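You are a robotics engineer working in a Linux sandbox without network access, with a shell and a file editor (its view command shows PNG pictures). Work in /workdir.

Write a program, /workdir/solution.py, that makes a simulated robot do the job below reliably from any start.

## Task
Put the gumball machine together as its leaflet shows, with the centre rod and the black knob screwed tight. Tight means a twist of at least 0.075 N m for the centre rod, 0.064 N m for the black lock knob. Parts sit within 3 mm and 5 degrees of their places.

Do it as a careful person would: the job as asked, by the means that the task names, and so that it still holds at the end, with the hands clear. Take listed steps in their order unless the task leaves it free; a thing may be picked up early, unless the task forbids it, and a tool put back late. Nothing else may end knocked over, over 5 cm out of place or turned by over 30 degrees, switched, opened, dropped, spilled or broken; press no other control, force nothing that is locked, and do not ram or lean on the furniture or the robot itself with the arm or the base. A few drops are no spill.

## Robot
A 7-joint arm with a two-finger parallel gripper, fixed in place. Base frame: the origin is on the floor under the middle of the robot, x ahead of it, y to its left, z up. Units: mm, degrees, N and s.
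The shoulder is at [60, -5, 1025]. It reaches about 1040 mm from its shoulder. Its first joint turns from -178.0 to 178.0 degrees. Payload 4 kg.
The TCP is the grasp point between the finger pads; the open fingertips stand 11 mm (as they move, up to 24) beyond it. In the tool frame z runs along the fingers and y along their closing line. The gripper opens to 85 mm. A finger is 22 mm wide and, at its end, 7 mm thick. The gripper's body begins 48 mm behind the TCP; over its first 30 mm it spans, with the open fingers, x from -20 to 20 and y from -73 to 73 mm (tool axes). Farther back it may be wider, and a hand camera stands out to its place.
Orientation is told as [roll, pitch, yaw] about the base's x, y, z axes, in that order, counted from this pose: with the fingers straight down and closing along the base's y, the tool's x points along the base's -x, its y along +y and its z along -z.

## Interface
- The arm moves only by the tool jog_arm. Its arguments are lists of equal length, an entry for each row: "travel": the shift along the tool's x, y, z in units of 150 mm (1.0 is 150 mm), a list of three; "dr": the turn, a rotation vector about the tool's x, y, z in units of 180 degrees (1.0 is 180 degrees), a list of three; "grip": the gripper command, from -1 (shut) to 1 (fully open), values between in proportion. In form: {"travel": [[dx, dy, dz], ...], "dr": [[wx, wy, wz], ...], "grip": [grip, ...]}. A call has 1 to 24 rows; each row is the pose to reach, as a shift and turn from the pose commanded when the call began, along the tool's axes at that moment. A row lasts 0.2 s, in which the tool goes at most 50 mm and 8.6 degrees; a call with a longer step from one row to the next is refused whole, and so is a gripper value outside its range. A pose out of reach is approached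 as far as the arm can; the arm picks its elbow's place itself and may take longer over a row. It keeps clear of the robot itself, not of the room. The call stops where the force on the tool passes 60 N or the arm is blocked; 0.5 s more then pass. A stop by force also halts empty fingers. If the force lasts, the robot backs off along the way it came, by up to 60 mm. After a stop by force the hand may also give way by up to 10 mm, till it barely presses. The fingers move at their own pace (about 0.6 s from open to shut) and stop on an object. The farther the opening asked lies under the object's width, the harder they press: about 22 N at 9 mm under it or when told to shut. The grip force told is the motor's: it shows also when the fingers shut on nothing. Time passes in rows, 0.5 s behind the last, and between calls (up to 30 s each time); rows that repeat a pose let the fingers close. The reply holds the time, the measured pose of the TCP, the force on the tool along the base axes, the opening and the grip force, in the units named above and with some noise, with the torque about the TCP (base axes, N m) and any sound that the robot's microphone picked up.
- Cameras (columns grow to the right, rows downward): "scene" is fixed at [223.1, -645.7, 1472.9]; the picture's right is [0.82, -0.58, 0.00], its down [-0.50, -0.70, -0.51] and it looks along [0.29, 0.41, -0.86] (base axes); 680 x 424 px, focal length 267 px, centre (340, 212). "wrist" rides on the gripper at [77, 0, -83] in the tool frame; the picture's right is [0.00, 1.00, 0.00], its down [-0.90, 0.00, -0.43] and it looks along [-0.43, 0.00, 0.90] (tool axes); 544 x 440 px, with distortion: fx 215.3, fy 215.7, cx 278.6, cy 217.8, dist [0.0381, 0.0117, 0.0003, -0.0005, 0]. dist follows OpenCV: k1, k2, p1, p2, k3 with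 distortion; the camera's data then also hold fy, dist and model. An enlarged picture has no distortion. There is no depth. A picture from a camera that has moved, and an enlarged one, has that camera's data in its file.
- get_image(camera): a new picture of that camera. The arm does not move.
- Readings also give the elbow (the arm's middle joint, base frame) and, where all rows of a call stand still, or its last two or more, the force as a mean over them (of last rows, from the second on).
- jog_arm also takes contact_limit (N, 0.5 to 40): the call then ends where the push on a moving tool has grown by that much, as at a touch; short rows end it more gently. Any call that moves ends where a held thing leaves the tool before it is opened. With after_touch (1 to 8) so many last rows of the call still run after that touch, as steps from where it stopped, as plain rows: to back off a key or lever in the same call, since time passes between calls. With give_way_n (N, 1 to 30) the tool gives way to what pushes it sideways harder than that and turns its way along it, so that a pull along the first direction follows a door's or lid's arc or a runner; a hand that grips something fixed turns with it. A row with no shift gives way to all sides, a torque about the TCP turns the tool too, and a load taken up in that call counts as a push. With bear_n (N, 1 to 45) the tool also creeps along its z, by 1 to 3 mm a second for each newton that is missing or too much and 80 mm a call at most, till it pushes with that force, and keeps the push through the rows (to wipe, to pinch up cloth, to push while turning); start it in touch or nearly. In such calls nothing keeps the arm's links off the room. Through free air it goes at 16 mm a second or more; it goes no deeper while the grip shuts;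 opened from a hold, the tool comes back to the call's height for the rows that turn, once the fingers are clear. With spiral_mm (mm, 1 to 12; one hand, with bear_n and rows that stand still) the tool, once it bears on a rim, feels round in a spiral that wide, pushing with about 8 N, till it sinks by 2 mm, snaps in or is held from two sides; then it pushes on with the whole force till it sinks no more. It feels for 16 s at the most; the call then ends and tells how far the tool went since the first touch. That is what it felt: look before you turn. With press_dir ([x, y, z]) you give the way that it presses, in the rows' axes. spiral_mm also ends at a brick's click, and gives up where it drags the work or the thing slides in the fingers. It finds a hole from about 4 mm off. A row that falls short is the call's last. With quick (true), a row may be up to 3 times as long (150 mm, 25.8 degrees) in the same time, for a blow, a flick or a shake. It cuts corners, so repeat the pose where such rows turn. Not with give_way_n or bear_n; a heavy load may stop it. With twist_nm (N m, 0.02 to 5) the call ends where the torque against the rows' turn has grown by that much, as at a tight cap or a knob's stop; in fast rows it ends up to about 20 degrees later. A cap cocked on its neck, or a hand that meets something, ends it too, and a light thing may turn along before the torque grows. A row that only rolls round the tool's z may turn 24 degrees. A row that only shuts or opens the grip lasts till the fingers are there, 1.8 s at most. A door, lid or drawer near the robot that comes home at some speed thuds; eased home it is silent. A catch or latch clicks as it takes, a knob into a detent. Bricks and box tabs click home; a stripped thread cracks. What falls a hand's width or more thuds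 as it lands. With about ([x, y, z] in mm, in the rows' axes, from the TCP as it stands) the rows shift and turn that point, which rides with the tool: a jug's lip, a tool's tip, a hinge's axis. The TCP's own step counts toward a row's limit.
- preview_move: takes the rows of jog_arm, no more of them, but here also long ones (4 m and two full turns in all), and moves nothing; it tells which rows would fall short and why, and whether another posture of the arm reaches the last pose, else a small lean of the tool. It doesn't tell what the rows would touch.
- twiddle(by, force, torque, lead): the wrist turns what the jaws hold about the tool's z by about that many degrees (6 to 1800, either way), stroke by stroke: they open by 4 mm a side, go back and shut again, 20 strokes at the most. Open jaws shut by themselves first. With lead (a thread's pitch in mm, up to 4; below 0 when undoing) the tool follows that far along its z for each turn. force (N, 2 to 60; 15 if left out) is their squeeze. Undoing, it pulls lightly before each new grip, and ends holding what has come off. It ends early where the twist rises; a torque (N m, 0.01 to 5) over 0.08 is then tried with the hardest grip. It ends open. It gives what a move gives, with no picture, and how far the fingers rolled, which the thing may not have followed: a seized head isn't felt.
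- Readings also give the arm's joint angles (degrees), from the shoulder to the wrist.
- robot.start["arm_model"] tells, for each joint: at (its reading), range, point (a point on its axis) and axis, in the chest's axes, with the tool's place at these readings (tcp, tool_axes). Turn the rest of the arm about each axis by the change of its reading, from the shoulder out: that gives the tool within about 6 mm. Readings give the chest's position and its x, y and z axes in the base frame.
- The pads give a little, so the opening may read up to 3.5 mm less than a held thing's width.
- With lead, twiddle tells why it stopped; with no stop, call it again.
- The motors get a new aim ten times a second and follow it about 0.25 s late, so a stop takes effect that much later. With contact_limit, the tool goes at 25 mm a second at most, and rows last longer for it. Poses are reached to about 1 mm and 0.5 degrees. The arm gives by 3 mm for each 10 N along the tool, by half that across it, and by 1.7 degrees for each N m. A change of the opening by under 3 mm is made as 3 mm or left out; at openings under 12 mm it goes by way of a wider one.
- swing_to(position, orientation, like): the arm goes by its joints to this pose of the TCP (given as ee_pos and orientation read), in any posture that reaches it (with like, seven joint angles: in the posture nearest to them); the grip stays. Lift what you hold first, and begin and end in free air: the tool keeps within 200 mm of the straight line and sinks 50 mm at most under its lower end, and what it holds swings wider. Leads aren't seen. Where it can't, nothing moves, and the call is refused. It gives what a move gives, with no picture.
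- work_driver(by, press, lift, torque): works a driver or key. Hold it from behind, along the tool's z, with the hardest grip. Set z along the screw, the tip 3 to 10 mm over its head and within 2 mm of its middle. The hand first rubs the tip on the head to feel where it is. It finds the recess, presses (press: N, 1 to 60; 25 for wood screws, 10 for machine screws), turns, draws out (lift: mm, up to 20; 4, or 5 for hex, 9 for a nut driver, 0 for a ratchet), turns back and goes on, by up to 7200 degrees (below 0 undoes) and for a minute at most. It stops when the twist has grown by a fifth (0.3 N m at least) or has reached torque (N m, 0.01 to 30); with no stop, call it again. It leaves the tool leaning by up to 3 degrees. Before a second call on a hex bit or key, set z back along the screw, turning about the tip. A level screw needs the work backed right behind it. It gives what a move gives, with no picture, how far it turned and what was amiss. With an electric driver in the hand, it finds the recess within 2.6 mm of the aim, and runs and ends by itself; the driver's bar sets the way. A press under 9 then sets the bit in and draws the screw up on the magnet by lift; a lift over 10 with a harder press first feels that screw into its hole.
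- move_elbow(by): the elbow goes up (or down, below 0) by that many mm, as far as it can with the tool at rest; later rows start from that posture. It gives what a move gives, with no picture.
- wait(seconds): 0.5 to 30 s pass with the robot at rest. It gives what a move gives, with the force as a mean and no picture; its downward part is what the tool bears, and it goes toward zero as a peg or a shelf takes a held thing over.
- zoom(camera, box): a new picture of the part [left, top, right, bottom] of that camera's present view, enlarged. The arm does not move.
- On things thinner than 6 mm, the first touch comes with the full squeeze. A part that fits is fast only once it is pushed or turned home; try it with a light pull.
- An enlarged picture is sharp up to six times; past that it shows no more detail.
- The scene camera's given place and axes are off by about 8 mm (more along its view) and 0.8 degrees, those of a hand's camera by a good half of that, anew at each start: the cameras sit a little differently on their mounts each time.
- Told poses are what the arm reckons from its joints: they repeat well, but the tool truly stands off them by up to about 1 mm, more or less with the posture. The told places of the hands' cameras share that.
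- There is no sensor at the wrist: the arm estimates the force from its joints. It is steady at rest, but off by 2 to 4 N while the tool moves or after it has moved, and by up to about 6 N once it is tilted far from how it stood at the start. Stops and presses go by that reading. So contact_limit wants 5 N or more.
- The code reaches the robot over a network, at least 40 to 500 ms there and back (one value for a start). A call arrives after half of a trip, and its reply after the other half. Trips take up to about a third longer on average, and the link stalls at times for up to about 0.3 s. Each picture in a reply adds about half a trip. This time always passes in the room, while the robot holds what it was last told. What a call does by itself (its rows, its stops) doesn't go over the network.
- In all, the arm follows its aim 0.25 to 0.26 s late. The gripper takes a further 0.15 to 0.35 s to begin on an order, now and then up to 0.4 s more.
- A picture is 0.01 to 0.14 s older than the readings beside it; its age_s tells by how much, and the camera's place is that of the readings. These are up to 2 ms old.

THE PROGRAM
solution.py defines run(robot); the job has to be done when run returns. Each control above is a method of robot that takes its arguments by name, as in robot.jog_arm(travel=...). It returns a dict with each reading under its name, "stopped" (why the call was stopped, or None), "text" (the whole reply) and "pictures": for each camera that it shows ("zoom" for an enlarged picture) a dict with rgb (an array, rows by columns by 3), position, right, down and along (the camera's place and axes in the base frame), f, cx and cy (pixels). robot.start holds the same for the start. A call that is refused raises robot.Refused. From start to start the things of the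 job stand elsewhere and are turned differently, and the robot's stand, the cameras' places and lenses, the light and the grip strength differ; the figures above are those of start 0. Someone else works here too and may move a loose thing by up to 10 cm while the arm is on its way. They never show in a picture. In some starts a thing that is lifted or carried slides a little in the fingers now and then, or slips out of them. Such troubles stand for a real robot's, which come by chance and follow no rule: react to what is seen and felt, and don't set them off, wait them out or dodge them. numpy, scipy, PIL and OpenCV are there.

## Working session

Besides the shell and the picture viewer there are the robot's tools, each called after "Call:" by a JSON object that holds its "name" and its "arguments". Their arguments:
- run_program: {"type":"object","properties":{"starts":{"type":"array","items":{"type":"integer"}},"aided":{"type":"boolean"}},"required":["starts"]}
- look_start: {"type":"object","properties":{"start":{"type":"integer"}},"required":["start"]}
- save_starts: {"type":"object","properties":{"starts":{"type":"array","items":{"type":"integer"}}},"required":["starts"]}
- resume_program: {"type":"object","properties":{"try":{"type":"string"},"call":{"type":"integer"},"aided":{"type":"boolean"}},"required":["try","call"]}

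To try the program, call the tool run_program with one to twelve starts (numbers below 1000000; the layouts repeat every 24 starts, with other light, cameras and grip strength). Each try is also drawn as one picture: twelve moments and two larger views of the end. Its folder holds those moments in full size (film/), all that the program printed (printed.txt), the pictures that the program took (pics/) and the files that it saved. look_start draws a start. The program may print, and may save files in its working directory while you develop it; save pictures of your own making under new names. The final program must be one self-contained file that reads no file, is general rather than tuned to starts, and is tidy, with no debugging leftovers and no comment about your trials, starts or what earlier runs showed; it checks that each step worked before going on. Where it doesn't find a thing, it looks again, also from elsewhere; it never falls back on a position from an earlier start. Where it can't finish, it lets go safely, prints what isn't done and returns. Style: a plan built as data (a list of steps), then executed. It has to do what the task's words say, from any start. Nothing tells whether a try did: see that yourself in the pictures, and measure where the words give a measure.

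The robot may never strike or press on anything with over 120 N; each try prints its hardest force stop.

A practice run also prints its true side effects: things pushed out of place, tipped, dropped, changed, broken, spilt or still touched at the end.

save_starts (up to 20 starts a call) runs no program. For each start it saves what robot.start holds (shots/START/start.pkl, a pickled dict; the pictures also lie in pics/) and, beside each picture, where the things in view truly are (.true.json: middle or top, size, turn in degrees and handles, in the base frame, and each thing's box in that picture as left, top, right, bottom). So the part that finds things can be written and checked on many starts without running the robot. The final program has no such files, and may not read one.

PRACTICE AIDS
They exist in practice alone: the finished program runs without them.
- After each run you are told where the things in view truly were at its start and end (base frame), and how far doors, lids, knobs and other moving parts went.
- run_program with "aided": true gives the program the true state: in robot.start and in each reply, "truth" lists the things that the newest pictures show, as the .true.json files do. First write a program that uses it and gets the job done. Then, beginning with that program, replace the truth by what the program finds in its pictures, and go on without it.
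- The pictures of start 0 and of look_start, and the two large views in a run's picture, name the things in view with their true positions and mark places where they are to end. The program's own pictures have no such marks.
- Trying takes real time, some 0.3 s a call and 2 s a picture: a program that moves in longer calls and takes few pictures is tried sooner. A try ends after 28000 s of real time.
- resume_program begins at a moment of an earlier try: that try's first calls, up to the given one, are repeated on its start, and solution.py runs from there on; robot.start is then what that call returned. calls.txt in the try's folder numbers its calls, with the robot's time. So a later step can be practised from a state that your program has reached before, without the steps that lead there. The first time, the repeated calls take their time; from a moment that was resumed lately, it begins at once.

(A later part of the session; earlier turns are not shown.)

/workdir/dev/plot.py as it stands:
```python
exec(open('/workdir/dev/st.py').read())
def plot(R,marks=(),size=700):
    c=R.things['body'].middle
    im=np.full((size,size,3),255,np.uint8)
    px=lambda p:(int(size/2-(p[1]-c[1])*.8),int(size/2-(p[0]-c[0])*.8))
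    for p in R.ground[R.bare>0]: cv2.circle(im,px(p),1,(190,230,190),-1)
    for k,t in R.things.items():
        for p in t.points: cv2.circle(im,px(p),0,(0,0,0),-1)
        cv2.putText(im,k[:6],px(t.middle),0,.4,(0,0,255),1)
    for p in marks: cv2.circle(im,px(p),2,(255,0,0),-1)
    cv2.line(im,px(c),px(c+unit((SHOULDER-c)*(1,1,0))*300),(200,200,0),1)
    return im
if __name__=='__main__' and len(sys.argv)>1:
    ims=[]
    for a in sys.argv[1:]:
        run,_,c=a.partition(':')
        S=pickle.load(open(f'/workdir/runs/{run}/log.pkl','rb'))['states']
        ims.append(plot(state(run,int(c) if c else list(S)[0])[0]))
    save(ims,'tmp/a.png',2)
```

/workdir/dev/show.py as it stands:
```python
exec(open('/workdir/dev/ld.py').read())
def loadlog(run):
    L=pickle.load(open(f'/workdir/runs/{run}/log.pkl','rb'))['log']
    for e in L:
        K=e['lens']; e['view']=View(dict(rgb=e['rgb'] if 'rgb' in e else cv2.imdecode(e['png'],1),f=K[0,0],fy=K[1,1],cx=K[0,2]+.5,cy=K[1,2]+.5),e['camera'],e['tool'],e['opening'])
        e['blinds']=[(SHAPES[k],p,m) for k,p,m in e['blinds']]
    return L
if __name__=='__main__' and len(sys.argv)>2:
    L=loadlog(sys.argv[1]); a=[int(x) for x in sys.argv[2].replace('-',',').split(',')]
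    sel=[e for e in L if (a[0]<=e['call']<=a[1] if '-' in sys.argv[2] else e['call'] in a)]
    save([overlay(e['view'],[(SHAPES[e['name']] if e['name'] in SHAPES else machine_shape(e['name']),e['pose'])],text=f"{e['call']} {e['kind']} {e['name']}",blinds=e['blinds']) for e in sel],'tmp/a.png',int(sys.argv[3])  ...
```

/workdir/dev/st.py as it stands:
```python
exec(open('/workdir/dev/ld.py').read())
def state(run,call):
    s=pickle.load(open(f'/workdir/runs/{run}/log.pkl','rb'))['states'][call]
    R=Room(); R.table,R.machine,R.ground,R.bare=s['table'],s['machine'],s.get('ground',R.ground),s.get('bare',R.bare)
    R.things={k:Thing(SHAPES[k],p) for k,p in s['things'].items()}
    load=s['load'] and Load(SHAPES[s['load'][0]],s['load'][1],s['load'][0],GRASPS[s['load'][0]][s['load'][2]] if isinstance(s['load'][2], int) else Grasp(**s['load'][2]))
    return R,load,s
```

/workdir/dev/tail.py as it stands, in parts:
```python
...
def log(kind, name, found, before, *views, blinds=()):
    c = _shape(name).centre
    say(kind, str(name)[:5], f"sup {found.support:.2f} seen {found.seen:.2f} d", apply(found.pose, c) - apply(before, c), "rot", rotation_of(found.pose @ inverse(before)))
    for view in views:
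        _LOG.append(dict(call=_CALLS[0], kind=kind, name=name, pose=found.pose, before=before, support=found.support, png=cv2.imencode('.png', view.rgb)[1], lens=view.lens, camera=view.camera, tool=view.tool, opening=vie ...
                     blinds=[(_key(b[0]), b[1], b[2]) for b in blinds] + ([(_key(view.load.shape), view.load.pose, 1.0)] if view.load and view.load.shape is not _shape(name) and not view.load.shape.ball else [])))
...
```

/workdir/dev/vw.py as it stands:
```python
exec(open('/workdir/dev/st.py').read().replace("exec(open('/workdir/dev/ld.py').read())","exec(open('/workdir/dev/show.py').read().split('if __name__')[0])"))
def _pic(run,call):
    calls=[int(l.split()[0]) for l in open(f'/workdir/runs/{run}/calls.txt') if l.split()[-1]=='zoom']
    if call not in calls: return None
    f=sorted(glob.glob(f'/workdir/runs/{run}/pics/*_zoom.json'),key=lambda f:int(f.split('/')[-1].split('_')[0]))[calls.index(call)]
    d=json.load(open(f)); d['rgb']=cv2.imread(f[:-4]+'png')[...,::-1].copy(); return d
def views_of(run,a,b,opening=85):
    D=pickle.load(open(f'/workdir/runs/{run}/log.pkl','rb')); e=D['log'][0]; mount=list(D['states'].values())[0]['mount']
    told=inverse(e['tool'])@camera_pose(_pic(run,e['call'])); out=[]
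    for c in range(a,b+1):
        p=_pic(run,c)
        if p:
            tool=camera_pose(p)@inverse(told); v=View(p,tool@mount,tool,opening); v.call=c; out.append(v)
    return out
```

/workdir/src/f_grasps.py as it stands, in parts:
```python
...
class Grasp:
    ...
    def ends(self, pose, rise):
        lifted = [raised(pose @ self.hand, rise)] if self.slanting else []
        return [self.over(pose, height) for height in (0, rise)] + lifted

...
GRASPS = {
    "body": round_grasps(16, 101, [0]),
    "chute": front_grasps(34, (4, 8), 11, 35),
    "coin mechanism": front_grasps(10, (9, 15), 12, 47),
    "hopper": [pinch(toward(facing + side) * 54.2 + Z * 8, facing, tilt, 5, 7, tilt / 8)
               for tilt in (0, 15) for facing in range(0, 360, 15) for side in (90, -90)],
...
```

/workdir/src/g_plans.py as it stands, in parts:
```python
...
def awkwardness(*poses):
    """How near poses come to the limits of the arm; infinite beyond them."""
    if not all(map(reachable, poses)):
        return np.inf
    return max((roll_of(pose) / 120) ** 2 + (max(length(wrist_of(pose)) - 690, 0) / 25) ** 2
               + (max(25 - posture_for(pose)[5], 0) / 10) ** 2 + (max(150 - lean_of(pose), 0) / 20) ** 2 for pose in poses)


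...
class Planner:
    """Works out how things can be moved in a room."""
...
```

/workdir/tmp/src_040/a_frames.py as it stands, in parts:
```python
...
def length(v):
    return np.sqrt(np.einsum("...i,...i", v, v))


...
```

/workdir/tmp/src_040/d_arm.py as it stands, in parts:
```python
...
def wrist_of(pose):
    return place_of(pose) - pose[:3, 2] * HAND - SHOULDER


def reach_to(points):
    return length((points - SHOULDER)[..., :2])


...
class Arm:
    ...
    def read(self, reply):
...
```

Call:
{"name": "run_program", "arguments": {"starts": [49,51,63,61,50,62,33,52,53,56,64,57]}}

```text
start 49: the program ran to its end; ended at 2337 s after 791 calls; force stops 0; side effects: none; picture: runs/041_start49/film.png
truly, at the start (base frame, mm): red machine body middle [298.0, -568.0, 804.0], turned -142.0 degrees; gumball chute middle [86.0, -553.0, 761.0], turned 32.0 degrees; coin mechanism middle [156.0, -622.0, 767.0], turned -134.0 degrees; red hopper middle [366.0, -286.0, 756.0], turned 54.0 degrees; white dosing wheel middle [155.0, -801.0, 755.0], turned 42.0 degrees; silver brush plate middle [38.0, -669.0, 751.0], turned -134.0 degrees; clear globe middle [469.0, -431.0, 796.0], turned -140.0 degrees; red globe lid middle [230.0, -692.0, 757.0], turned -134.0 degrees; centre rod middle [379.0, -453.0, 812.0], turned -139.0 degrees; black lock knob middle [417.0, -515.0, 753.0], turned -80.0 degrees
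truly, at the end (base frame, mm): red machine body middle [298.0, -568.0, 804.0], turned -141.0 degrees; gumball chute middle [261.0, -521.0, 769.0], turned -141.0 degrees; coin mechanism middle [261.0, -521.0, 810.0], turned -141.0 degrees; red hopper middle [300.0, -570.0, 847.0], turned 18.0 degrees; white dosing wheel middle [300.0, -570.0, 850.0], turned 99.0 degrees; silver brush plate middle [300.0, -570.0, 856.0], turned -141.0 degrees; clear globe middle [300.0, -570.0, 903.0], turned -161.0 degrees; red globe lid middle [230.0, -692.0, 757.0], turned -134.0 degrees; centre rod middle [300.0, -570.0, 923.0], turned -145.0 degrees; black lock knob middle [417.0, -515.0, 753.0], turned -80.0 degrees; gumball machine leaflet middle [434.0, -841.0, 873.0], turned -139.0 degrees; grey parts tray middle [129.0, -689.0, 748.0], turned -134.0 degrees; grey parts tray middle [413.0, -377.0, 749.0], turned -139.0 degrees
truly, parts that move: drawer lock key turns from 0 (shut) to 90 (open) degrees: 0 at the start, 0 to 0 on the way, 0 at the end; minus key slides from 0 (shut) to 3 (open) mm: -0 at the start, -0 to -0 on the way, -0 at the end
Setback: the fingers did not get hold of the chute.
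[106] SOUND ['heard: thud']
Setback: DROP chute.
[123] SHOW found chute [ 220.3 -464.8  757.3] lean 91.8
[320] SHOW found chute [ 170.6 -483.3  748.2] lean 143.9
Setback: DROP coin mechanism.
[499] SHOW found coin mechanism [ 183.7 -648.3  764.7] lean 108.6
Setback: the fingers did not get hold of the dosing wheel.
[658] SHOW found dosing wheel [ 153.1 -742.8  754.6] lean 0.0
le "solution.py", line 2280, in call
    if time.time() - _T0 > 4200: raise RuntimeError("dev time cap")
                                 ^^^^^^^^^^^^^^^^^^^^^^^^^^^^^^^^^^
RuntimeError: dev time cap

real 4201 cpu 1332 MB 249

start 51: the program ran to its end; ended at 125 s after 65 calls; force stops 0; side effects: none; picture: runs/041_start51/film.png
truly, at the start (base frame, mm): red machine body middle [458.0, -502.0, 804.0], turned -136.0 degrees; gumball chute middle [223.0, -508.0, 761.0], turned 32.0 degrees; coin mechanism middle [337.0, -617.0, 766.0], turned 48.0 degrees; red hopper middle [542.0, -252.0, 756.0], turned -135.0 degrees; white dosing wheel middle [263.0, -719.0, 755.0], turned -137.0 degrees; silver brush plate middle [177.0, -622.0, 751.0], turned -137.0 degrees; clear globe middle [666.0, -349.0, 796.0], turned 94.0 degrees; red globe lid middle [409.0, -680.0, 758.0], turned 84.0 degrees; centre rod middle [548.0, -421.0, 812.0], turned -135.0 degrees; black lock knob middle [523.0, -384.0, 753.0], turned 82.0 degrees; grey parts tray middle [576.0, -343.0, 749.0], turned -135.0 degrees
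truly, at the end (base frame, mm): red machine body middle [502.0, -558.0, 804.0], turned -137.0 degrees; gumball chute middle [223.0, -508.0, 761.0], turned 32.0 degrees; coin mechanism middle [337.0, -617.0, 766.0], turned 48.0 degrees; red hopper middle [542.0, -252.0, 756.0], turned -135.0 degrees; white dosing wheel middle [263.0, -719.0, 755.0], turned -137.0 degrees; silver brush plate middle [177.0, -622.0, 751.0], turned -137.0 degrees; clear globe middle [666.0, -349.0, 796.0], turned 94.0 degrees; red globe lid middle [409.0, -680.0, 758.0], turned 84.0 degrees; centre rod middle [548.0, -421.0, 812.0], turned -135.0 degrees; black lock knob middle [523.0, -384.0, 753.0], turned 82.0 degrees; grey parts tray middle [576.0, -343.0, 749.0], turned -135.0 degrees
Setback: the pictures of the body do not agree.
Setback: there is no room to work on the body.
Setback: there is no room to work on the body.
Setback: there is no room to work on the body.
Setback: there is no room to work on the body.
Setback: there is no room to work on the body.
Setback: there is no room to work on the body.
Setback: there is no room to work on the body.
Setback: there is no room to work on the body.
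Setback: there is no room to work on the body.
Setback: there is no room to work on the body.
Setback: there is no room to work on the body.
Setback: there is no room to work on the body.
Not done: make room around the body; fit the chute; fit the coin mechanism; fit the hopper; fit the dosing wheel; fit the brush plate; fit the centre rod; fit the globe; fit the lid; fit the knob.
FINISHED
real 221 cpu 33 MB 208

start 63: the program ran to its end; ended at 1594 s after 675 calls; force stops 0; side effects: none; picture: runs/041_start63/film.png
truly, at the start (base frame, mm): red machine body middle [473.0, -470.0, 804.0], turned -133.0 degrees; gumball chute middle [370.0, -390.0, 757.0], turned -90.0 degrees; coin mechanism middle [294.0, -448.0, 766.0], turned -178.0 degrees; red hopper middle [579.0, -208.0, 756.0], turned -136.0 degrees; white dosing wheel middle [365.0, -713.0, 755.0], turned 14.0 degrees; silver brush plate middle [240.0, -593.0, 751.0], turned -134.0 degrees; clear globe middle [684.0, -315.0, 796.0], turned -136.0 degrees; red globe lid middle [405.0, -581.0, 757.0], turned 21.0 degrees; centre rod middle [583.0, -376.0, 812.0], turned -136.0 degrees; black lock knob middle [618.0, -418.0, 753.0], turned 44.0 degrees
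truly, at the end (base frame, mm): red machine body middle [473.0, -470.0, 804.0], turned -133.0 degrees; gumball chute middle [429.0, -430.0, 769.0], turned -133.0 degrees; coin mechanism middle [429.0, -430.0, 810.0], turned -133.0 degrees; red hopper middle [475.0, -472.0, 847.0], turned -165.0 degrees; white dosing wheel middle [476.0, -472.0, 850.0], turned -13.0 degrees; silver brush plate middle [476.0, -472.0, 856.0], turned -133.0 degrees; clear globe middle [475.0, -471.0, 903.0], turned -148.0 degrees; red globe lid middle [476.0, -472.0, 962.0], turned 54.0 degrees; centre rod middle [475.0, -472.0, 923.0], turned -148.0 degrees; black lock knob middle [475.0, -472.0, 986.0], turned 48.0 degrees
Setback: DROP chute.
[86] SHOW found chute [ 326.  -375.1  748.5] lean 144.0
Setback: DROP coin mechanism.
[242] SHOW found coin mechanism [ 364.3 -373.7  754.1] lean 89.3
[286] SHOW found coin mechanism [ 537.5 -318.   758.2] lean 89.2
[324] SHOW found coin mechanism [ 556.5 -318.9  757.7] lean 89.5
[360] SHOW found coin mechanism [ 541.4 -317.9  766.1] lean 7.2
Setback: the knob is not where it was.
[640] SHOW found knob [ 674.8 -345.9  751.8] lean 0.0
The machine is put together.
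FINISHED
real 2924 cpu 402 MB 223

start 61: the program ran to its end; ended at 1182 s after 488 calls; force stops 0; side effects: none; picture: runs/041_start61/film.png
truly, at the start (base frame, mm): red machine body middle [314.0, -525.0, 804.0], turned -141.0 degrees; gumball chute middle [237.0, -388.0, 757.0], turned 136.0 degrees; coin mechanism middle [160.0, -580.0, 767.0], turned -135.0 degrees; red hopper middle [403.0, -249.0, 756.0], turned -135.0 degrees; white dosing wheel middle [114.0, -720.0, 755.0], turned -53.0 degrees; silver brush plate middle [40.0, -624.0, 751.0], turned -135.0 degrees; clear globe middle [494.0, -364.0, 796.0], turned -143.0 degrees; red globe lid middle [277.0, -672.0, 758.0], turned 60.0 degrees; centre rod middle [410.0, -418.0, 812.0], turned -135.0 degrees; black lock knob middle [288.0, -298.0, 753.0], turned -72.0 degrees; grey parts tray middle [438.0, -340.0, 749.0], turned -135.0 degrees; grey parts tray middle [131.0, -647.0, 748.0], turned -135.0 degrees
truly, at the end (base frame, mm): red machine body middle [336.0, -557.0, 804.0], turned -150.0 degrees; gumball chute middle [305.0, -505.0, 769.0], turned -150.0 degrees; coin mechanism middle [305.0, -506.0, 810.0], turned -150.0 degrees; red hopper middle [337.0, -559.0, 847.0], turned -164.0 degrees; white dosing wheel middle [337.0, -560.0, 850.0], turned -30.0 degrees; silver brush plate middle [337.0, -560.0, 856.0], turned -150.0 degrees; clear globe middle [337.0, -560.0, 903.0], turned -158.0 degrees; red globe lid middle [337.0, -559.0, 962.0], turned 76.0 degrees; black lock knob middle [337.0, -559.0, 986.0], turned -74.0 degrees; grey parts tray middle [438.0, -340.0, 749.0], turned -135.0 degrees
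truly, parts that move: drawer lock key turns from 0 (shut) to 90 (open) degrees: 0 at the start, 0 to 0 on the way, 0 at the end
Setback: the pictures of the body do not agree.
Setback: DROP coin mechanism.
[150] SHOW found coin mechanism [ 233.8 -514.8  762.6] lean 7.3
Setback: DROP knob.
[423] SHOW found knob [ 288.2 -298.3  752.1] lean 0.0
The machine is put together.
FINISHED
real 2310 cpu 139 MB 208

start 50: the program ran to its end; ended at 2654 s after 1472 calls; force stops 0; side effects: none; picture: runs/041_start50/film.png
truly, at the start (base frame, mm): red machine body middle [376.0, -442.0, 804.0], turned -139.0 degrees; gumball chute middle [211.0, -476.0, 761.0], turned -137.0 degrees; coin mechanism middle [270.0, -538.0, 767.0], turned -137.0 degrees; red hopper middle [482.0, -206.0, 756.0], turned -133.0 degrees; white dosing wheel middle [235.0, -676.0, 755.0], turned -137.0 degrees; silver brush plate middle [149.0, -578.0, 751.0], turned -137.0 degrees; clear globe middle [611.0, -329.0, 796.0], turned -137.0 degrees; red globe lid middle [327.0, -584.0, 757.0], turned -34.0 degrees; centre rod middle [494.0, -374.0, 812.0], turned -133.0 degrees; black lock knob middle [369.0, -275.0, 753.0], turned 29.0 degrees; grey parts tray middle [520.0, -295.0, 749.0], turned -133.0 degrees; grey parts tray middle [238.0, -604.0, 748.0], turned -137.0 degrees
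truly, at the end (base frame, mm): red machine body middle [376.0, -442.0, 804.0], turned -139.0 degrees; gumball chute middle [336.0, -398.0, 769.0], turned -139.0 degrees; coin mechanism middle [336.0, -398.0, 810.0], turned -139.0 degrees; red hopper middle [377.0, -445.0, 847.0], turned -155.0 degrees; white dosing wheel middle [378.0, -444.0, 850.0], turned -139.0 degrees; silver brush plate middle [377.0, -445.0, 856.0], turned -139.0 degrees; clear globe middle [377.0, -444.0, 903.0], turned -157.0 degrees; red globe lid middle [378.0, -445.0, 962.0], turned -23.0 degrees; centre rod middle [378.0, -445.0, 923.0], turned -137.0 degrees; black lock knob middle [378.0, -445.0, 986.0], turned -151.0 degrees; grey parts tray middle [257.0, -593.0, 748.0], turned -141.0 degrees; grey parts tray middle [520.0, -295.0, 749.0], turned -133.0 degrees; gumball machine leaflet middle [541.0, -720.0, 873.0], turned -136.0 degrees
truly, parts that move: drawer lock key turns from 0 (shut) to 90 (open) degrees: 0 at the start, 0 to 0 on the way, 0 at the end
Setback: the hopper is not where it was.
[128] SHOW found hopper [ 490.7 -272.2  755.7] lean 0.0
[144] SOUND ['heard: thud']
Setback: DROP hopper.
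[156] SHOW found hopper [ 492.1 -265.   756. ] lean 0.0
Setback: DROP knob.
[426] SHOW found knob [ 221.2 -556.5  749.1] lean 176.0
[492] SHOW found knob [ 219.3 -562.   753.9] lean 175.1
[552] SHOW found knob [ 218.3 -561.6  749.5] lean 174.7
[614] SHOW found knob [ 213.3 -564.3  755.3] lean 174.2
Setback: there is no way to take the knob.
[682] SHOW found knob [ 210.9 -557.5  749.5] lean 175.1
[744] SHOW found knob [ 223.3 -559.6  754.1] lean 175.5
[810] SHOW found knob [ 210.6 -556.1  749. ] lean 177.1
Setback: there is no way to take the knob.
[876] SHOW found knob [ 219.3 -563.9  754.6] lean 173.9
[938] SHOW found knob [ 216.9 -561.8  749.2] lean 176.8
[1000] SHOW found knob [ 218.2 -562.3  754. ] lean 175.7
Setback: there is no way to take the knob.
[1064] SHOW found knob [ 217.8 -560.8  749. ] lean 175.7
[1131] SHOW found knob [ 206.8 -554.8  754. ] lean 175.9
[1194] SHOW found knob [ 217.5 -560.5  749.5] lean 176.8
Setback: there is no way to take the knob.
[1263] SHOW found knob [ 206.4 -554.5  754.1] lean 176.3
[1320] SHOW found knob [ 217.7 -561.4  749.5] lean 175.3
[1383] SHOW found knob [ 205.6 -555.   754.4] lean 175.5
Setback: there is no way to take the knob.
[1447] SHOW found knob [ 218.4 -561.9  751.9] lean 0.0
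le "solution.py", line 2280, in call
    if time.time() - _T0 > 4200: raise RuntimeError("dev time cap")
                                 ^^^^^^^^^^^^^^^^^^^^^^^^^^^^^^^^^^
RuntimeError: dev time cap

real 4227 cpu 412 MB 338

start 62: the program ran to its end; ended at 1317 s after 491 calls; force stops 0; side effects: none; picture: runs/041_start62/film.png
truly, at the start (base frame, mm): red machine body middle [241.0, -458.0, 804.0], turned 41.0 degrees; gumball chute middle [231.0, -626.0, 761.0], turned -15.0 degrees; coin mechanism middle [143.0, -540.0, 766.0], turned -2.0 degrees; red hopper middle [415.0, -263.0, 756.0], turned -140.0 degrees; white dosing wheel middle [183.0, -714.0, 755.0], turned -147.0 degrees; silver brush plate middle [7.0, -607.0, 751.0], turned 19.0 degrees; clear globe middle [511.0, -378.0, 796.0], turned -140.0 degrees; red globe lid middle [382.0, -572.0, 753.0], turned -128.0 degrees; centre rod middle [406.0, -431.0, 812.0], turned -140.0 degrees; black lock knob middle [378.0, -390.0, 753.0], turned -126.0 degrees; grey parts tray middle [126.0, -632.0, 748.0], turned -134.0 degrees
truly, at the end (base frame, mm): red machine body middle [255.0, -454.0, 804.0], turned 161.0 degrees; red hopper middle [254.0, -458.0, 847.0], turned -174.0 degrees; white dosing wheel middle [255.0, -457.0, 850.0], turned -79.0 degrees; silver brush plate middle [254.0, -458.0, 856.0], turned 161.0 degrees; clear globe middle [253.0, -458.0, 903.0], turned -160.0 degrees; red globe lid middle [254.0, -458.0, 962.0], turned -134.0 degrees; black lock knob middle [254.0, -457.0, 986.0], turned -143.0 degrees; grey parts tray middle [441.0, -356.0, 749.0], turned -140.0 degrees
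truly, parts that move: drawer lock key turns from 0 (shut) to 90 (open) degrees: 0 at the start, 0 to 0 on the way, 0 at the end
[178] SOUND ['heard: thud']
Setback: DROP coin mechanism.
[189] SHOW found coin mechanism [ 108.6 -618.3  765.1] lean 4.4
Setback: DROP dosing wheel.
[284] SHOW found dosing wheel [ 180.4 -714.3  754.2] lean 0.0
The machine is put together.
FINISHED
real 2491 cpu 109 MB 204

start 33: the program ran to its end; ended at 1981 s after 680 calls; force stops 0; side effects: none; picture: runs/041_start33/film.png
truly, at the start (base frame, mm): red machine body middle [396.0, -467.0, 804.0], turned -135.0 degrees; gumball chute middle [324.0, -367.0, 757.0], turned 114.0 degrees; coin mechanism middle [441.0, -568.0, 762.0], turned -90.0 degrees; red hopper middle [510.0, -208.0, 756.0], turned -139.0 degrees; white dosing wheel middle [256.0, -707.0, 755.0], turned -136.0 degrees; silver brush plate middle [168.0, -610.0, 751.0], turned -136.0 degrees; clear globe middle [609.0, -321.0, 796.0], turned -139.0 degrees; red globe lid middle [323.0, -603.0, 757.0], turned 103.0 degrees; centre rod middle [505.0, -376.0, 812.0], turned -139.0 degrees; black lock knob middle [530.0, -418.0, 753.0], turned 179.0 degrees; grey parts tray middle [538.0, -300.0, 749.0], turned -139.0 degrees; grey parts tray middle [258.0, -635.0, 748.0], turned -136.0 degrees
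truly, at the end (base frame, mm): red machine body middle [396.0, -467.0, 804.0], turned -135.0 degrees; gumball chute middle [353.0, -425.0, 769.0], turned -135.0 degrees; coin mechanism middle [353.0, -425.0, 810.0], turned -135.0 degrees; red hopper middle [398.0, -469.0, 847.0], turned -170.0 degrees; white dosing wheel middle [397.0, -469.0, 850.0], turned -135.0 degrees; silver brush plate middle [397.0, -470.0, 856.0], turned -135.0 degrees; clear globe middle [398.0, -469.0, 903.0], turned -170.0 degrees; red globe lid middle [398.0, -469.0, 962.0], turned 102.0 degrees; black lock knob middle [398.0, -469.0, 986.0], turned 90.0 degrees; grey parts tray middle [538.0, -300.0, 749.0], turned -139.0 degrees
Setback: DROP coin mechanism.
[377] SHOW found coin mechanism [ 454.6 -320.7  769.6] lean 0.0
[497] SOUND ['heard: thud']
Setback: DROP brush plate.
[508] SHOW found brush plate [ 168.7 -606.6  752.6] lean 0.0
The machine is put together.
FINISHED
real 3863 cpu 779 MB 264

start 52: the program ran to its end; ended at 1207 s after 452 calls; force stops 0; side effects: none; picture: runs/041_start52/film.png
truly, at the start (base frame, mm): red machine body middle [452.0, -517.0, 804.0], turned -143.0 degrees; gumball chute middle [250.0, -519.0, 761.0], turned -134.0 degrees; coin mechanism middle [355.0, -415.0, 762.0], turned 109.0 degrees; red hopper middle [550.0, -242.0, 756.0], turned 38.0 degrees; white dosing wheel middle [282.0, -718.0, 755.0], turned -134.0 degrees; silver brush plate middle [192.0, -624.0, 751.0], turned -134.0 degrees; clear globe middle [687.0, -361.0, 796.0], turned -40.0 degrees; red globe lid middle [384.0, -649.0, 757.0], turned -134.0 degrees; centre rod middle [548.0, -421.0, 812.0], turned -135.0 degrees; black lock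 knob middle [416.0, -313.0, 753.0], turned 118.0 degrees; grey parts tray middle [283.0, -646.0, 748.0], turned -134.0 degrees
truly, at the end (base frame, mm): red machine body middle [452.0, -517.0, 804.0], turned -143.0 degrees; gumball chute middle [416.0, -469.0, 769.0], turned -143.0 degrees; coin mechanism middle [416.0, -469.0, 810.0], turned -143.0 degrees; red hopper middle [454.0, -520.0, 847.0], turned 16.0 degrees; white dosing wheel middle [455.0, -519.0, 850.0], turned -143.0 degrees; silver brush plate middle [454.0, -519.0, 856.0], turned -143.0 degrees; clear globe middle [454.0, -520.0, 903.0], turned -63.0 degrees; red globe lid middle [454.0, -520.0, 962.0], turned -123.0 degrees; black lock knob middle [454.0, -519.0, 986.0], turned 66.0 degrees
truly, parts that move: drawer lock key turns from 0 (shut) to 90 (open) degrees: 0 at the start, 0 to 0 on the way, 0 at the end
Setback: DROP chute.
[76] SHOW found chute [ 301.9 -458.5  756.7] lean 4.1
Setback: the brush plate is not where it was.
[232] SHOW found brush plate [ 238.  -654.6  751.6] lean 0.0
Setback: DROP lid.
[357] SHOW found lid [ 380.9 -648.7  756.2] lean 0.0
The machine is put together.
FINISHED
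real 2259 cpu 170 MB 211

start 53: the program ran to its end; ended at 3113 s after 1797 calls; force stops 0; side effects: none; picture: runs/041_start53/film.png
truly, at the start (base frame, mm): red machine body middle [372.0, -449.0, 804.0], turned -124.0 degrees; gumball chute middle [170.0, -449.0, 761.0], turned -135.0 degrees; coin mechanism middle [243.0, -387.0, 762.0], turned -17.0 degrees; red hopper middle [460.0, -163.0, 756.0], turned -138.0 degrees; white dosing wheel middle [205.0, -673.0, 755.0], turned -45.0 degrees; silver brush plate middle [144.0, -569.0, 751.0], turned -131.0 degrees; clear globe middle [561.0, -275.0, 796.0], turned -138.0 degrees; red globe lid middle [303.0, -581.0, 757.0], turned -135.0 degrees; centre rod middle [457.0, -332.0, 812.0], turned -138.0 degrees; black lock knob middle [413.0, -306.0, 753.0], turned -34.0 degrees; grey parts tray middle [202.0, -576.0, 748.0], turned -135.0 degrees
truly, at the end (base frame, mm): red machine body middle [372.0, -449.0, 804.0], turned -124.0 degrees; gumball chute middle [322.0, -416.0, 769.0], turned -124.0 degrees; coin mechanism middle [292.0, -311.0, 762.0], turned 177.0 degrees; red hopper middle [460.0, -163.0, 756.0], turned -138.0 degrees; white dosing wheel middle [205.0, -673.0, 755.0], turned -45.0 degrees; silver brush plate middle [144.0, -569.0, 751.0], turned -131.0 degrees; clear globe middle [561.0, -275.0, 796.0], turned -138.0 degrees; red globe lid middle [303.0, -581.0, 757.0], turned -135.0 degrees; centre rod middle [457.0, -332.0, 812.0], turned -138.0 degrees; black lock knob middle [413.0, -306.0, 753.0], turned -34.0 degrees; grey parts tray middle [490.0, -255.0, 749.0], turned -138.0 degrees; grey parts tray middle [202.0, -576.0, 748.0], turned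 -135.0 degrees
truly, parts that move: drawer lock key turns from 0 (shut) to 90 (open) degrees: 0 at the start, 0 to 0 on the way, 0 at the end
Setback: DROP coin mechanism.
[119] SHOW found coin mechanism [ 244.3 -350.6  754.6] lean 89.6
Setback: the fingers did not get hold of the coin mechanism.
[258] SHOW found coin mechanism [ 289.2 -312.9  762.8] lean 6.9
[370] SHOW found coin mechanism [ 294.6 -310.8  762.7] lean 3.9
Setback: there is no way to take the coin mechanism.
[480] SHOW found coin mechanism [ 295.2 -311.1  762.3] lean 6.8
[619] SHOW found coin mechanism [ 303.2 -313.2  762.2] lean 4.4
Setback: there is no way to take the coin mechanism.
[730] SHOW found coin mechanism [ 294.1 -311.2  762. ] lean 7.2
[862] SHOW found coin mechanism [ 294.5 -312.1  762.4] lean 7.3
Setback: there is no way to take the coin mechanism.
[974] SHOW found coin mechanism [ 291.7 -310.9  762. ] lean 7.1
Setback: the coin mechanism is not where it was.
[1086] SHOW found coin mechanism [ 295.2 -311.7  761.3] lean 7.3
[1195] SHOW found coin mechanism [ 292.6 -312.   761.5] lean 7.0
Setback: there is no way to take the coin mechanism.
[1307] SHOW found coin mechanism [ 295.4 -312.4  761.5] lean 6.9
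Setback: the coin mechanism is not where it was.
[1422] SHOW found coin mechanism [ 293.7 -311.8  762.4] lean 4.1
[1553] SHOW found coin mechanism [ 293.1 -309.7  761.7] lean 7.3
Setback: there is no way to take the coin mechanism.
[1683] SHOW found coin mechanism [ 291.7 -308.   762.2] lean 4.3
Setback: the coin mechanism is not where it was.
le "solution.py", line 2280, in call
    if time.time() - _T0 > 4200: raise RuntimeError("dev time cap")
                                 ^^^^^^^^^^^^^^^^^^^^^^^^^^^^^^^^^^
RuntimeError: dev time cap

real 4201 cpu 733 MB 350

start 56: the program ran to its end; ended at 1431 s after 626 calls; force stops 0; side effects: none; picture: runs/041_start56/film.png
truly, at the start (base frame, mm): red machine body middle [432.0, -576.0, 804.0], turned -118.0 degrees; gumball chute middle [284.0, -459.0, 757.0], turned -64.0 degrees; coin mechanism middle [266.0, -615.0, 767.0], turned -135.0 degrees; red hopper middle [517.0, -283.0, 756.0], turned -137.0 degrees; white dosing wheel middle [282.0, -792.0, 755.0], turned 115.0 degrees; silver brush plate middle [146.0, -660.0, 751.0], turned -135.0 degrees; clear globe middle [651.0, -393.0, 796.0], turned -95.0 degrees; red globe lid middle [338.0, -687.0, 757.0], turned -135.0 degrees; centre rod middle [518.0, -452.0, 812.0], turned -137.0 degrees; black lock knob middle [452.0, -383.0, 753.0], turned -137.0 degrees; grey parts tray middle [548.0, -375.0, 749.0], turned -137.0 degrees
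truly, at the end (base frame, mm): red machine body middle [404.0, -523.0, 804.0], turned -121.0 degrees; gumball chute middle [353.0, -493.0, 769.0], turned -121.0 degrees; coin mechanism middle [352.0, -493.0, 810.0], turned -121.0 degrees; red hopper middle [406.0, -525.0, 847.0], turned -153.0 degrees; white dosing wheel middle [407.0, -525.0, 850.0], turned 119.0 degrees; silver brush plate middle [406.0, -525.0, 856.0], turned -121.0 degrees; clear globe middle [406.0, -524.0, 903.0], turned -126.0 degrees; red globe lid middle [406.0, -525.0, 962.0], turned -126.0 degrees; centre rod middle [406.0, -525.0, 923.0], turned -155.0 degrees; black lock knob middle [406.0, -525.0, 986.0], turned -111.0 degrees
Setback: DROP chute.
[107] SHOW found chute [ 206.8 -465.1  761.7] lean 90.3
[150] SHOW found chute [ 337.4 -407.5  756.7] lean 4.9
Setback: DROP knob.
[462] SHOW found knob [ 451.8 -381.9  749.1] lean 177.6
[532] SHOW found knob [ 504.1 -386.4  754.8] lean 179.7
[598] SHOW found knob [ 498.7 -388.1  752.5] lean 0.0
The machine is put together.
FINISHED
real 2744 cpu 314 MB 208

start 64: the program ran to its end; ended at 1179 s after 465 calls; force stops 0; side effects: none; picture: runs/041_start64/film.png
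truly, at the start (base frame, mm): red machine body middle [402.0, -530.0, 804.0], turned -141.0 degrees; gumball chute middle [348.0, -690.0, 761.0], turned 35.0 degrees; coin mechanism middle [299.0, -427.0, 762.0], turned -113.0 degrees; red hopper middle [473.0, -247.0, 756.0], turned -135.0 degrees; white dosing wheel middle [221.0, -761.0, 755.0], turned 119.0 degrees; silver brush plate middle [89.0, -628.0, 751.0], turned -165.0 degrees; clear globe middle [580.0, -353.0, 796.0], turned -135.0 degrees; red globe lid middle [292.0, -631.0, 757.0], turned 134.0 degrees; centre rod middle [479.0, -415.0, 812.0], turned -135.0 degrees; black lock knob middle [541.0, -478.0, 753.0], turned 31.0 degrees; grey parts tray middle [204.0, -658.0, 748.0], turned -131.0 degrees; grey parts tray middle [508.0, -337.0, 749.0], turned -135.0 degrees
truly, at the end (base frame, mm): red machine body middle [402.0, -530.0, 804.0], turned -141.0 degrees; gumball chute middle [364.0, -484.0, 769.0], turned -141.0 degrees; coin mechanism middle [364.0, -484.0, 810.0], turned -141.0 degrees; red hopper middle [403.0, -533.0, 847.0], turned -173.0 degrees; white dosing wheel middle [404.0, -532.0, 850.0], turned 98.0 degrees; silver brush plate middle [403.0, -533.0, 856.0], turned -142.0 degrees; clear globe middle [402.0, -533.0, 903.0], turned -148.0 degrees; red globe lid middle [403.0, -533.0, 962.0], turned 150.0 degrees; centre rod middle [404.0, -533.0, 923.0], turned 158.0 degrees; black lock knob middle [404.0, -533.0, 986.0], turned 12.0 degrees; grey parts tray middle [508.0, -337.0, 749.0], turned -135.0 degrees
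[57] SHOW found globe [ 555.5 -392.3  796. ] lean 0.0
Setback: DROP coin mechanism.
[166] SHOW found coin mechanism [ 331.9 -444.8  762.1] lean 7.0
[387] SOUND ['heard: thud']
Setback: DROP lid.
[398] SHOW found lid [ 290.9 -625.2  757.9] lean 0.0
The machine is put together.
FINISHED
real 2469 cpu 161 MB 208

start 57: the program ran to its end; ended at 1140 s after 465 calls; force stops 0; side effects: none; picture: runs/041_start57/film.png
truly, at the start (base frame, mm): red machine body middle [396.0, -467.0, 804.0], turned -135.0 degrees; gumball chute middle [324.0, -367.0, 757.0], turned 114.0 degrees; coin mechanism middle [441.0, -568.0, 762.0], turned -90.0 degrees; red hopper middle [510.0, -208.0, 756.0], turned -139.0 degrees; white dosing wheel middle [256.0, -707.0, 755.0], turned -136.0 degrees; silver brush plate middle [168.0, -610.0, 751.0], turned -136.0 degrees; clear globe middle [609.0, -321.0, 796.0], turned -139.0 degrees; red globe lid middle [323.0, -603.0, 757.0], turned 103.0 degrees; centre rod middle [505.0, -376.0, 812.0], turned -139.0 degrees; black lock knob middle [530.0, -418.0, 753.0], turned 179.0 degrees; grey parts tray middle [538.0, -300.0, 749.0], turned -139.0 degrees
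truly, at the end (base frame, mm): red machine body middle [396.0, -467.0, 804.0], turned -135.0 degrees; gumball chute middle [353.0, -425.0, 769.0], turned -135.0 degrees; coin mechanism middle [353.0, -425.0, 810.0], turned -135.0 degrees; red hopper middle [399.0, -469.0, 847.0], turned -169.0 degrees; white dosing wheel middle [398.0, -469.0, 850.0], turned -135.0 degrees; silver brush plate middle [398.0, -469.0, 856.0], turned -135.0 degrees; clear globe middle [399.0, -469.0, 903.0], turned -169.0 degrees; red globe lid middle [398.0, -469.0, 962.0], turned 103.0 degrees; black lock knob middle [398.0, -469.0, 986.0], turned 105.0 degrees; grey parts tray middle [538.0, -300.0, 749.0], turned -139.0 degrees
Setback: DROP chute.
[104] SHOW found chute [ 463.7 -319.5  761. ] lean 5.4
[286] SOUND ['heard: thud']
Setback: DROP brush plate.
[297] SHOW found brush plate [ 169.6 -611.8  752.3] lean 0.0
The machine is put together.
FINISHED
real 2323 cpu 118 MB 203
```

```bash
cd /workdir; dev/L 041_start51 0 70 150 | head -30; rm -f tmp/a.png; python3 dev/plot.py 041_start51; cat > tmp/u.py <<'E'
exec(open('/workdir/dev/vw.py').read())
run='041_start51'
D=pickle.load(open(f'/workdir/runs/{run}/log.pkl','rb')); calls=sorted(D['states']); print(calls)
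R=state(run,calls[0])[0]; P=Planner(R); b=R.things['body']
print(b.pose.round(1), reach_to(b.middle))
for g in GRASPS['body'][::4]:
    rise=g.rise(b.shape); print(rise,[round(length(wrist_of(p))) for p in g.ends(b.pose,rise)], awkwardness(*g.ends(b.pose,rise)))
E
python3 tmp/u.py
```

```text
[2] swing_to [-50  19   3  69  -1  92   1]
[4] body body sup 0.69 seen 1.00 d [0. 0. 0.] rot [0. 0. 0.]
[20] calibrated 2.1 [45.8 55.3  7.6  9.5  7.8  9.4]
[20] SETBACK the pictures of the body do not agree
[22] body body sup 0.63 seen 1.00 d [0. 0. 0.] rot [0. 0. 0.]
[37] calibrated 0.5 [76.1 65.4 71.9 66.7 64.  72.8]
[58] sight centr sup 0.44 seen 1.00 d [-0.6  0.6 -1.9] rot [-0.3  0.2  0. ]
[63] sight globe sup 0.30 seen 1.00 d [ 0.2 -0.   1.3] rot [-1.  0. -0.]
[63] workability inf
[63] SETBACK there is no room to work on the body
[63] workability inf
[63] SETBACK there is no room to work on the body
[63] workability inf
[63] SETBACK there is no room to work on the body
[63] workability inf
[63] SETBACK there is no room to work on the body
[63] workability inf
[63] SETBACK there is no room to work on the body
[63] workability inf
[63] SETBACK there is no room to work on the body
[63] workability inf
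[63] SETBACK there is no room to work on the body
[63] workability inf
[63] SETBACK there is no room to work on the body
[63] workability inf
[63] SETBACK there is no room to work on the body
[63] workability inf
[63] SETBACK there is no room to work on the body
[63] workability inf
[63] SETBACK there is no room to work on the body
[20, 63, 64]
[[  -0.7    0.7    0.   461.7]
 [  -0.7   -0.7   -0.  -498.8]
 [  -0.    -0.     1.   733.8]
 [   0.     0.     0.     1. ]] 637.4428952891478
48.0 [656, 668] 0.5048053952670774
48.0 [656, 668] 0.04430881169536349
48.0 [656, 668] 0.0838122282705282
48.0 [656, 668] 0.6233156449524877
48.0 [656, 668] 1.6628190616344471
48.0 [656, 668] 1.4653019788387913
```

View /workdir/tmp/a.png

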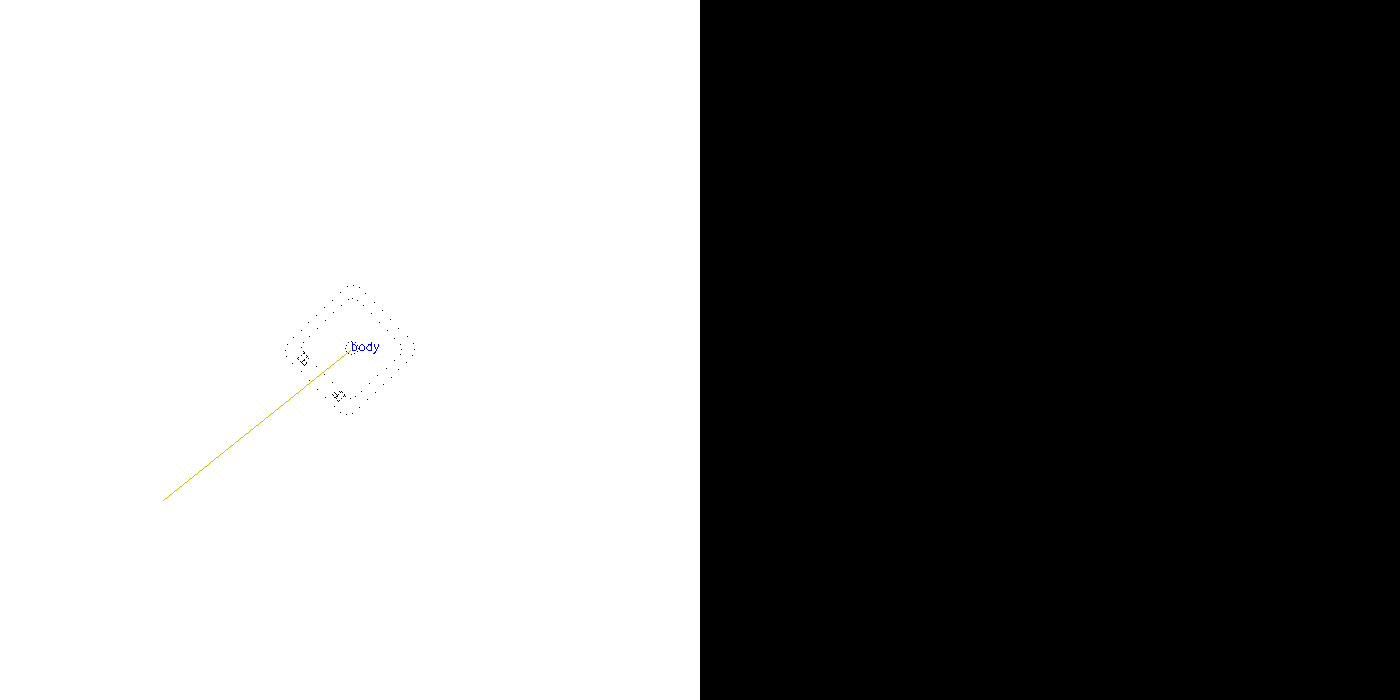

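```bash
cd /workdir && for f in runs/0*/log.txt; do awk -v f=$f '/== /{step=$0} /seek|do not agree/{print f, step, $0}' $f | head -2 | cut -c1-150; done; echo; dev/L 041_start53 110 480 150 | grep "aside\|SETB\|SHOW\|closed True"
```

```text
runs/026_start10/log.txt      raise Setback("the pictures of the body do not agree")
runs/026_start10/log.txt  <run_path>.Setback: the pictures of the body do not agree
runs/026_start12/log.txt      raise Setback("the pictures of the body do not agree")
runs/026_start12/log.txt  <run_path>.Setback: the pictures of the body do not agree
runs/026_start9/log.txt [375] == knob [431] seek hoppe sup 0.43 seen 1.00 d [-5.   6.6 -0. ] rot [-0. -0.  0.]
runs/036_start27/log.txt [391] == lid [411] seek 7 sup 0.37 seen 1.00 d [ 0.2  0.2 -0. ] rot [-0.  -0.   0.8]
runs/036_start34/log.txt  [19] SETBACK the pictures of the body do not agree
runs/038_start48/log.txt [604] == centre rod [673] seek 5 sup 0.53 seen 0.87 d [-0.4 -0.   0. ] rot [ 0.   0.  -0.5]
runs/038_start48/log.txt [682] == centre rod [689] seek 5 sup 0.55 seen 0.88 d [-0.2 -0.1 -0. ] rot [0.  0.  0.1]
runs/038_start49/log.txt  [18] SETBACK the pictures of the body do not agree
runs/038_start50/log.txt [227] == centre rod [270] seek 5 sup 0.59 seen 0.81 d [-0.6 -0.6 -0. ] rot [ 0.  -0.  -0.5]
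runs/038_start50/log.txt [279] == centre rod [286] seek 5 sup 0.60 seen 0.81 d [ 0.1  0.3 -0. ] rot [ 0.  -0.   0.1]
runs/038_start53/log.txt  [19] SETBACK the pictures of the body do not agree
runs/038_start53/log.txt [393] == centre rod [456] seek 5 sup 0.58 seen 0.91 d [ 0.  -0.4 -0. ] rot [-0.   0.   0.3]
runs/041_start51/log.txt  [20] SETBACK the pictures of the body do not agree
runs/041_start61/log.txt  [19] SETBACK the pictures of the body do not agree

[119] SHOW found coin mechanism [ 244.3 -350.6  754.6] lean 89.6
[130] aside coin mechanism [ 304.4 -314.6  739.9] False lean 0.0 w 5 tilts 58.4 52.0 cost 6.2
[163] aside coin mechanism [ 305.9 -316.9  740.2] False lean 0.0 w 5 tilts 6.6 0.0 cost 1.6
[195] aside coin mechanism [ 305.9 -316.9  740.2] False lean 0.0 w 5 tilts 6.7 0.0 cost 1.3
[226] aside coin mechanism [ 305.9 -316.9  740.2] False lean 0.0 w 5 tilts 6.5 0.0 cost 1.4
[237] SETBACK the fingers did not get hold of the coin mechanism
[258] SHOW found coin mechanism [ 289.2 -312.9  762.8] lean 6.9
[263] aside coin mechanism [ 291.6 -327.5  740.2] False lean 0.0 w 60 tilts 7.0 0.0 cost 2.3
[295] aside coin mechanism [ 291.6 -327.5  740.2] False lean 0.0 w 5 tilts 7.6 0.0 cost 1.4
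[326] aside coin mechanism [ 291.6 -327.5  740.2] False lean 0.0 w 5 tilts 6.7 0.0 cost 1.3
[370] SHOW found coin mechanism [ 294.6 -310.8  762.7] lean 3.9
[370] aside coin mechanism [ 291.6 -327.5  740.2] False lean 0.0 w 5 tilts 3.9 0.0 cost 1.3
[402] aside coin mechanism [ 291.6 -327.5  740.2] False lean 0.0 w 5 tilts 7.3 0.0 cost 1.4
[432] aside coin mechanism [ 291.6 -327.5  740.2] False lean 0.0 w 5 tilts 6.5 0.0 cost 1.3
[457] SETBACK there is no way to take the coin mechanism
[480] SHOW found coin mechanism [ 295.2 -311.1  762.3] lean 6.8
[480] aside coin mechanism [ 291.6 -327.5  740.2] False lean 0.0 w 5 tilts 6.8 0.0 cost 1.3
```

```bash
cd /workdir && dev/L 041_start49 100 800 150 | grep "aside\|SETB\|SHOW\|fallen\|==" | cut -c1-125| awk '/fallen/{printf "%s %s; ", $1, $5; next} {print}'; dev/L 041_start33 100 380 150 | grep "aside\|SETB\|SHOW\|fallen\|==" | cut -c1-125| awk '/fallen/{printf "%s %s; ", $1, $5; next} {print}';  dev/L 041_start50 420 620 150 | grep "aside\|SETB\|SHOW\|fallen\|==\|sight\|held"
```

```text
[106] SETBACK DROP chute
[107] == chute
[113] 0.27; [123] 0.50; [123] SHOW found chute [ 220.3 -464.8  757.3] lean 91.8
[131] aside chute [ 184.1 -466.8  749.4] False lean 24.0 w 60 tilts 6.1 60.0 cost 3.2
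[164] 0.48; [171] 0.22; [179] 0.26; [186] 0.26; [193] 0.30; [199] 0.45; [205] 0.38; [211] 0.33; [261] 0.27; [267] 0.25; [275] 0.29; [283] 0.25; [290] 0.19; [296] 0.19; [302] 0.24; [308] 0.27; [314] 0.22; [320] 0.28; [320] SHOW found chute [ 170.6 -483.3  748.2] lean 143.9
[325] aside chute [ 160.1 -495.4  767.5] False lean 90.0 w 60 tilts 28.6 26.0 cost 0.9
[353] aside chute [ 162.4 -492.6  739.7] False lean 0.0 w 60 tilts 45.9 44.0 cost 2.5
[411] == coin mechanism
[428] SETBACK DROP coin mechanism
[429] == coin mechanism
[435] 0.31; [445] 0.40; [451] 0.46; [457] 0.22; [463] 0.17; [469] 0.36; [475] 0.21; [481] 0.48; [487] 0.45; [493] 0.50; [499] 0.43; [499] SHOW found coin mechanism [ 183.7 -648.3  764.7] lean 108.6
[507] aside coin mechanism [ 179.4 -447.9  739.7] False lean 90.0 w 10 tilts 6.6 10.0 cost 0.8
[535] aside coin mechanism [ 164.  -478.6  739.6] False lean 6.0 w 10 tilts 30.2 54.0 cost 3.4
[593] == hopper
[629] == dosing wheel
[644] SETBACK the fingers did not get hold of the dosing wheel
[644] == dosing wheel
[658] 0.72; [658] SHOW found dosing wheel [ 153.1 -742.8  754.6] lean 0.0
[688] == brush plate
[722] == centre rod
[754] == globe
[789] == lid
[111] == coin mechanism
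[120] aside coin mechanism [ 481.6 -318.6  744.5] False lean 0.0 w 5 tilts 7.0 0.0 cost 3.2
[159] SETBACK DROP coin mechanism
[160] == coin mechanism
[174] 0.46; [182] 0.41; [189] 0.47; [195] 0.47; [201] 0.42; [207] 0.45; [213] 0.44; [220] 0.33; [226] 0.21; [232] 0.18; [238] 0.21; [257] 0.42; [269] 0.43; [287] 0.41; [306] 0.15; [312] 0.23; [318] 0.45; [324] 0.13; [332] 0.32; [340] 0.15; [347] 0.26; [353] 0.44; [359] 0.31; [365] 0.09; [371] 0.25; [377] 0.18; [377] SHOW found coin mechanism [ 454.6 -320.7  769.6] lean 0.0
[426] fallen knob sup 0.51 seen 1.00 d [-0.5  0.3  9.1] rot [ -93.3 -149.7   -2.9]
[426] SHOW found knob [ 221.2 -556.5  749.1] lean 176.0
[430] sight knob sup 0.43 seen 1.00 d [0.1 0.4 0.3] rot [-1.4 -2.6 -4.2]
[434] sight knob sup 0.45 seen 1.00 d [ 0.  -0.4 -0.4] rot [-0.1 -0.3 -2.3]
[434] aside knob [ 224.1 -558.5  758.1] False lean 90.0 w 28.5 tilts 56.3 34.0 cost 70.9
[437] sight knob sup 0.42 seen 1.00 d [0.7 0.  0. ] rot [-0. -0. -2.]
[445] held knob sup 0.41 seen 0.82 d [ 2.6 -1.2  1.1] rot [1.1 1.4 1.9]
[447] held knob sup 0.42 seen 0.80 d [ 0.6 -0.   0.3] rot [-0.  -0.2  0.5]
[458] sight knob sup 0.47 seen 1.00 d [-1.6 -3.9  1.5] rot [-3.2  0.4  2.2]
[462] sight knob sup 0.43 seen 1.00 d [ 0.3 -0.4  0.2] rot [-0.1 -0.   0.6]
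[462] aside knob [ 217.3 -559.7  748.3] False lean 18.0 w 28.5 tilts 53.7 18.0 cost 5.6
[465] sight knob sup 0.69 seen 1.00 d [-0.5  1.1 -0. ] rot [-0.  -0.  -1.1]
[473] held knob sup 0.49 seen 0.62 d [ 1.   0.9 -2.9] rot [-0.  -0.   0.2]
[475] held knob sup 0.58 seen 0.65 d [-0.2  0.2 -0.2] rot [ 0.1  0.1 -0. ]
[492] fallen knob sup 0.52 seen 1.00 d [-0.6  0.8 13.9] rot [-147.6  102.1    7.6]
[492] SHOW found knob [ 219.3 -562.   753.9] lean 175.1
[496] sight knob sup 0.57 seen 1.00 d [ 0.6 -0.8  0.3] rot [-4.2 -3.8 -7.4]
[496] aside knob [ 224.1 -558.5  758.1] False lean 90.0 w 28.5 tilts 55.7 34.0 cost 7.8
[499] sight knob sup 0.65 seen 1.00 d [-0.3  0.1  0. ] rot [ 0.  -0.  -1.5]
[507] held knob sup 0.63 seen 0.77 d [-0.4 -0.2  1.2] rot [ 0.1 -0.2  0. ]
[509] held knob sup 0.70 seen 0.76 d [-0.1  0.1 -0. ] rot [ 0.   0.2 -0.1]
[520] sight knob sup 0.46 seen 1.00 d [-0.9  0.9  0.7] rot [0.3 2.5 0.6]
[524] sight knob sup 0.48 seen 1.00 d [-0.5 -0.1  0.8] rot [ 0.7 -0.9 -0.2]
[524] aside knob [ 217.3 -559.7  748.3] False lean 18.0 w 28.5 tilts 52.0 18.0 cost 5.2
[527] sight knob sup 0.62 seen 1.00 d [-0.1  0.9 -0. ] rot [ 0.   0.  -0.8]
[533] held knob sup 0.57 seen 0.62 d [ 0.5  1.1 -1.4] rot [-0.  -0.1 -0.2]
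[535] held knob sup 0.58 seen 0.62 d [-0.6  0.5 -0.7] rot [ 0.  -0.2  0.1]
[552] fallen knob sup 0.50 seen 1.00 d [ 0.5 -0.5  9.5] rot [ 94.2 147.3   2.1]
[552] SHOW found knob [ 218.3 -561.6  749.5] lean 174.7
[556] sight knob sup 0.45 seen 1.00 d [-0.1  0.1  0.1] rot [-1.3  1.   0.9]
[556] aside knob [ 224.1 -558.5  758.1] False lean 90.0 w 28.5 tilts 60.8 34.0 cost 8.8
[559] sight knob sup 0.39 seen 1.00 d [-0.2  0.3  0. ] rot [ 0.   0.  -2.1]
[567] held knob sup 0.43 seen 0.72 d [0.4 1.3 1.3] rot [3.  5.4 1.4]
[569] held knob sup 0.44 seen 0.72 d [0.5 0.1 0.3] rot [ 2.3 -1.1 -0.9]
[580] sight knob sup 0.41 seen 1.00 d [-1.9 -0.8  2.3] rot [-4.5  0.8  1.4]
[584] sight knob sup 0.46 seen 1.00 d [-0.7  0.4  0.4] rot [-3.8  3.8 -1.6]
[584] aside knob [ 214.9 -560.4  748.3] False lean 18.0 w 28.5 tilts 50.5 18.0 cost 5.0
[587] sight knob sup 0.54 seen 1.00 d [-0.1  0.5 -0. ] rot [-0. -0.  3.]
[595] held knob sup 0.50 seen 0.68 d [ 1.9  1.3 -4.2] rot [-2.1 -2.9 -2.3]
[597] held knob sup 0.58 seen 0.68 d [ 0.   0.1 -0.1] rot [ 0.1 -0.1  0. ]
[614] fallen knob sup 0.52 seen 1.00 d [-0.1 -0.  15.3] rot [174.1  -7.5   1.1]
[614] SHOW found knob [ 213.3 -564.3  755.3] lean 174.2
[614] SETBACK there is no way to take the knob
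[614] == knob
[618] sight knob sup 0.46 seen 1.00 d [ 0.3  0.4 -0.6] rot [ 0.7 -1.7 -2.2]
```

```bash
cd /workdir && rm -f tmp/a.png; python3 dev/show.py 041_start50 426,492 3
```

```text
(no output)
```

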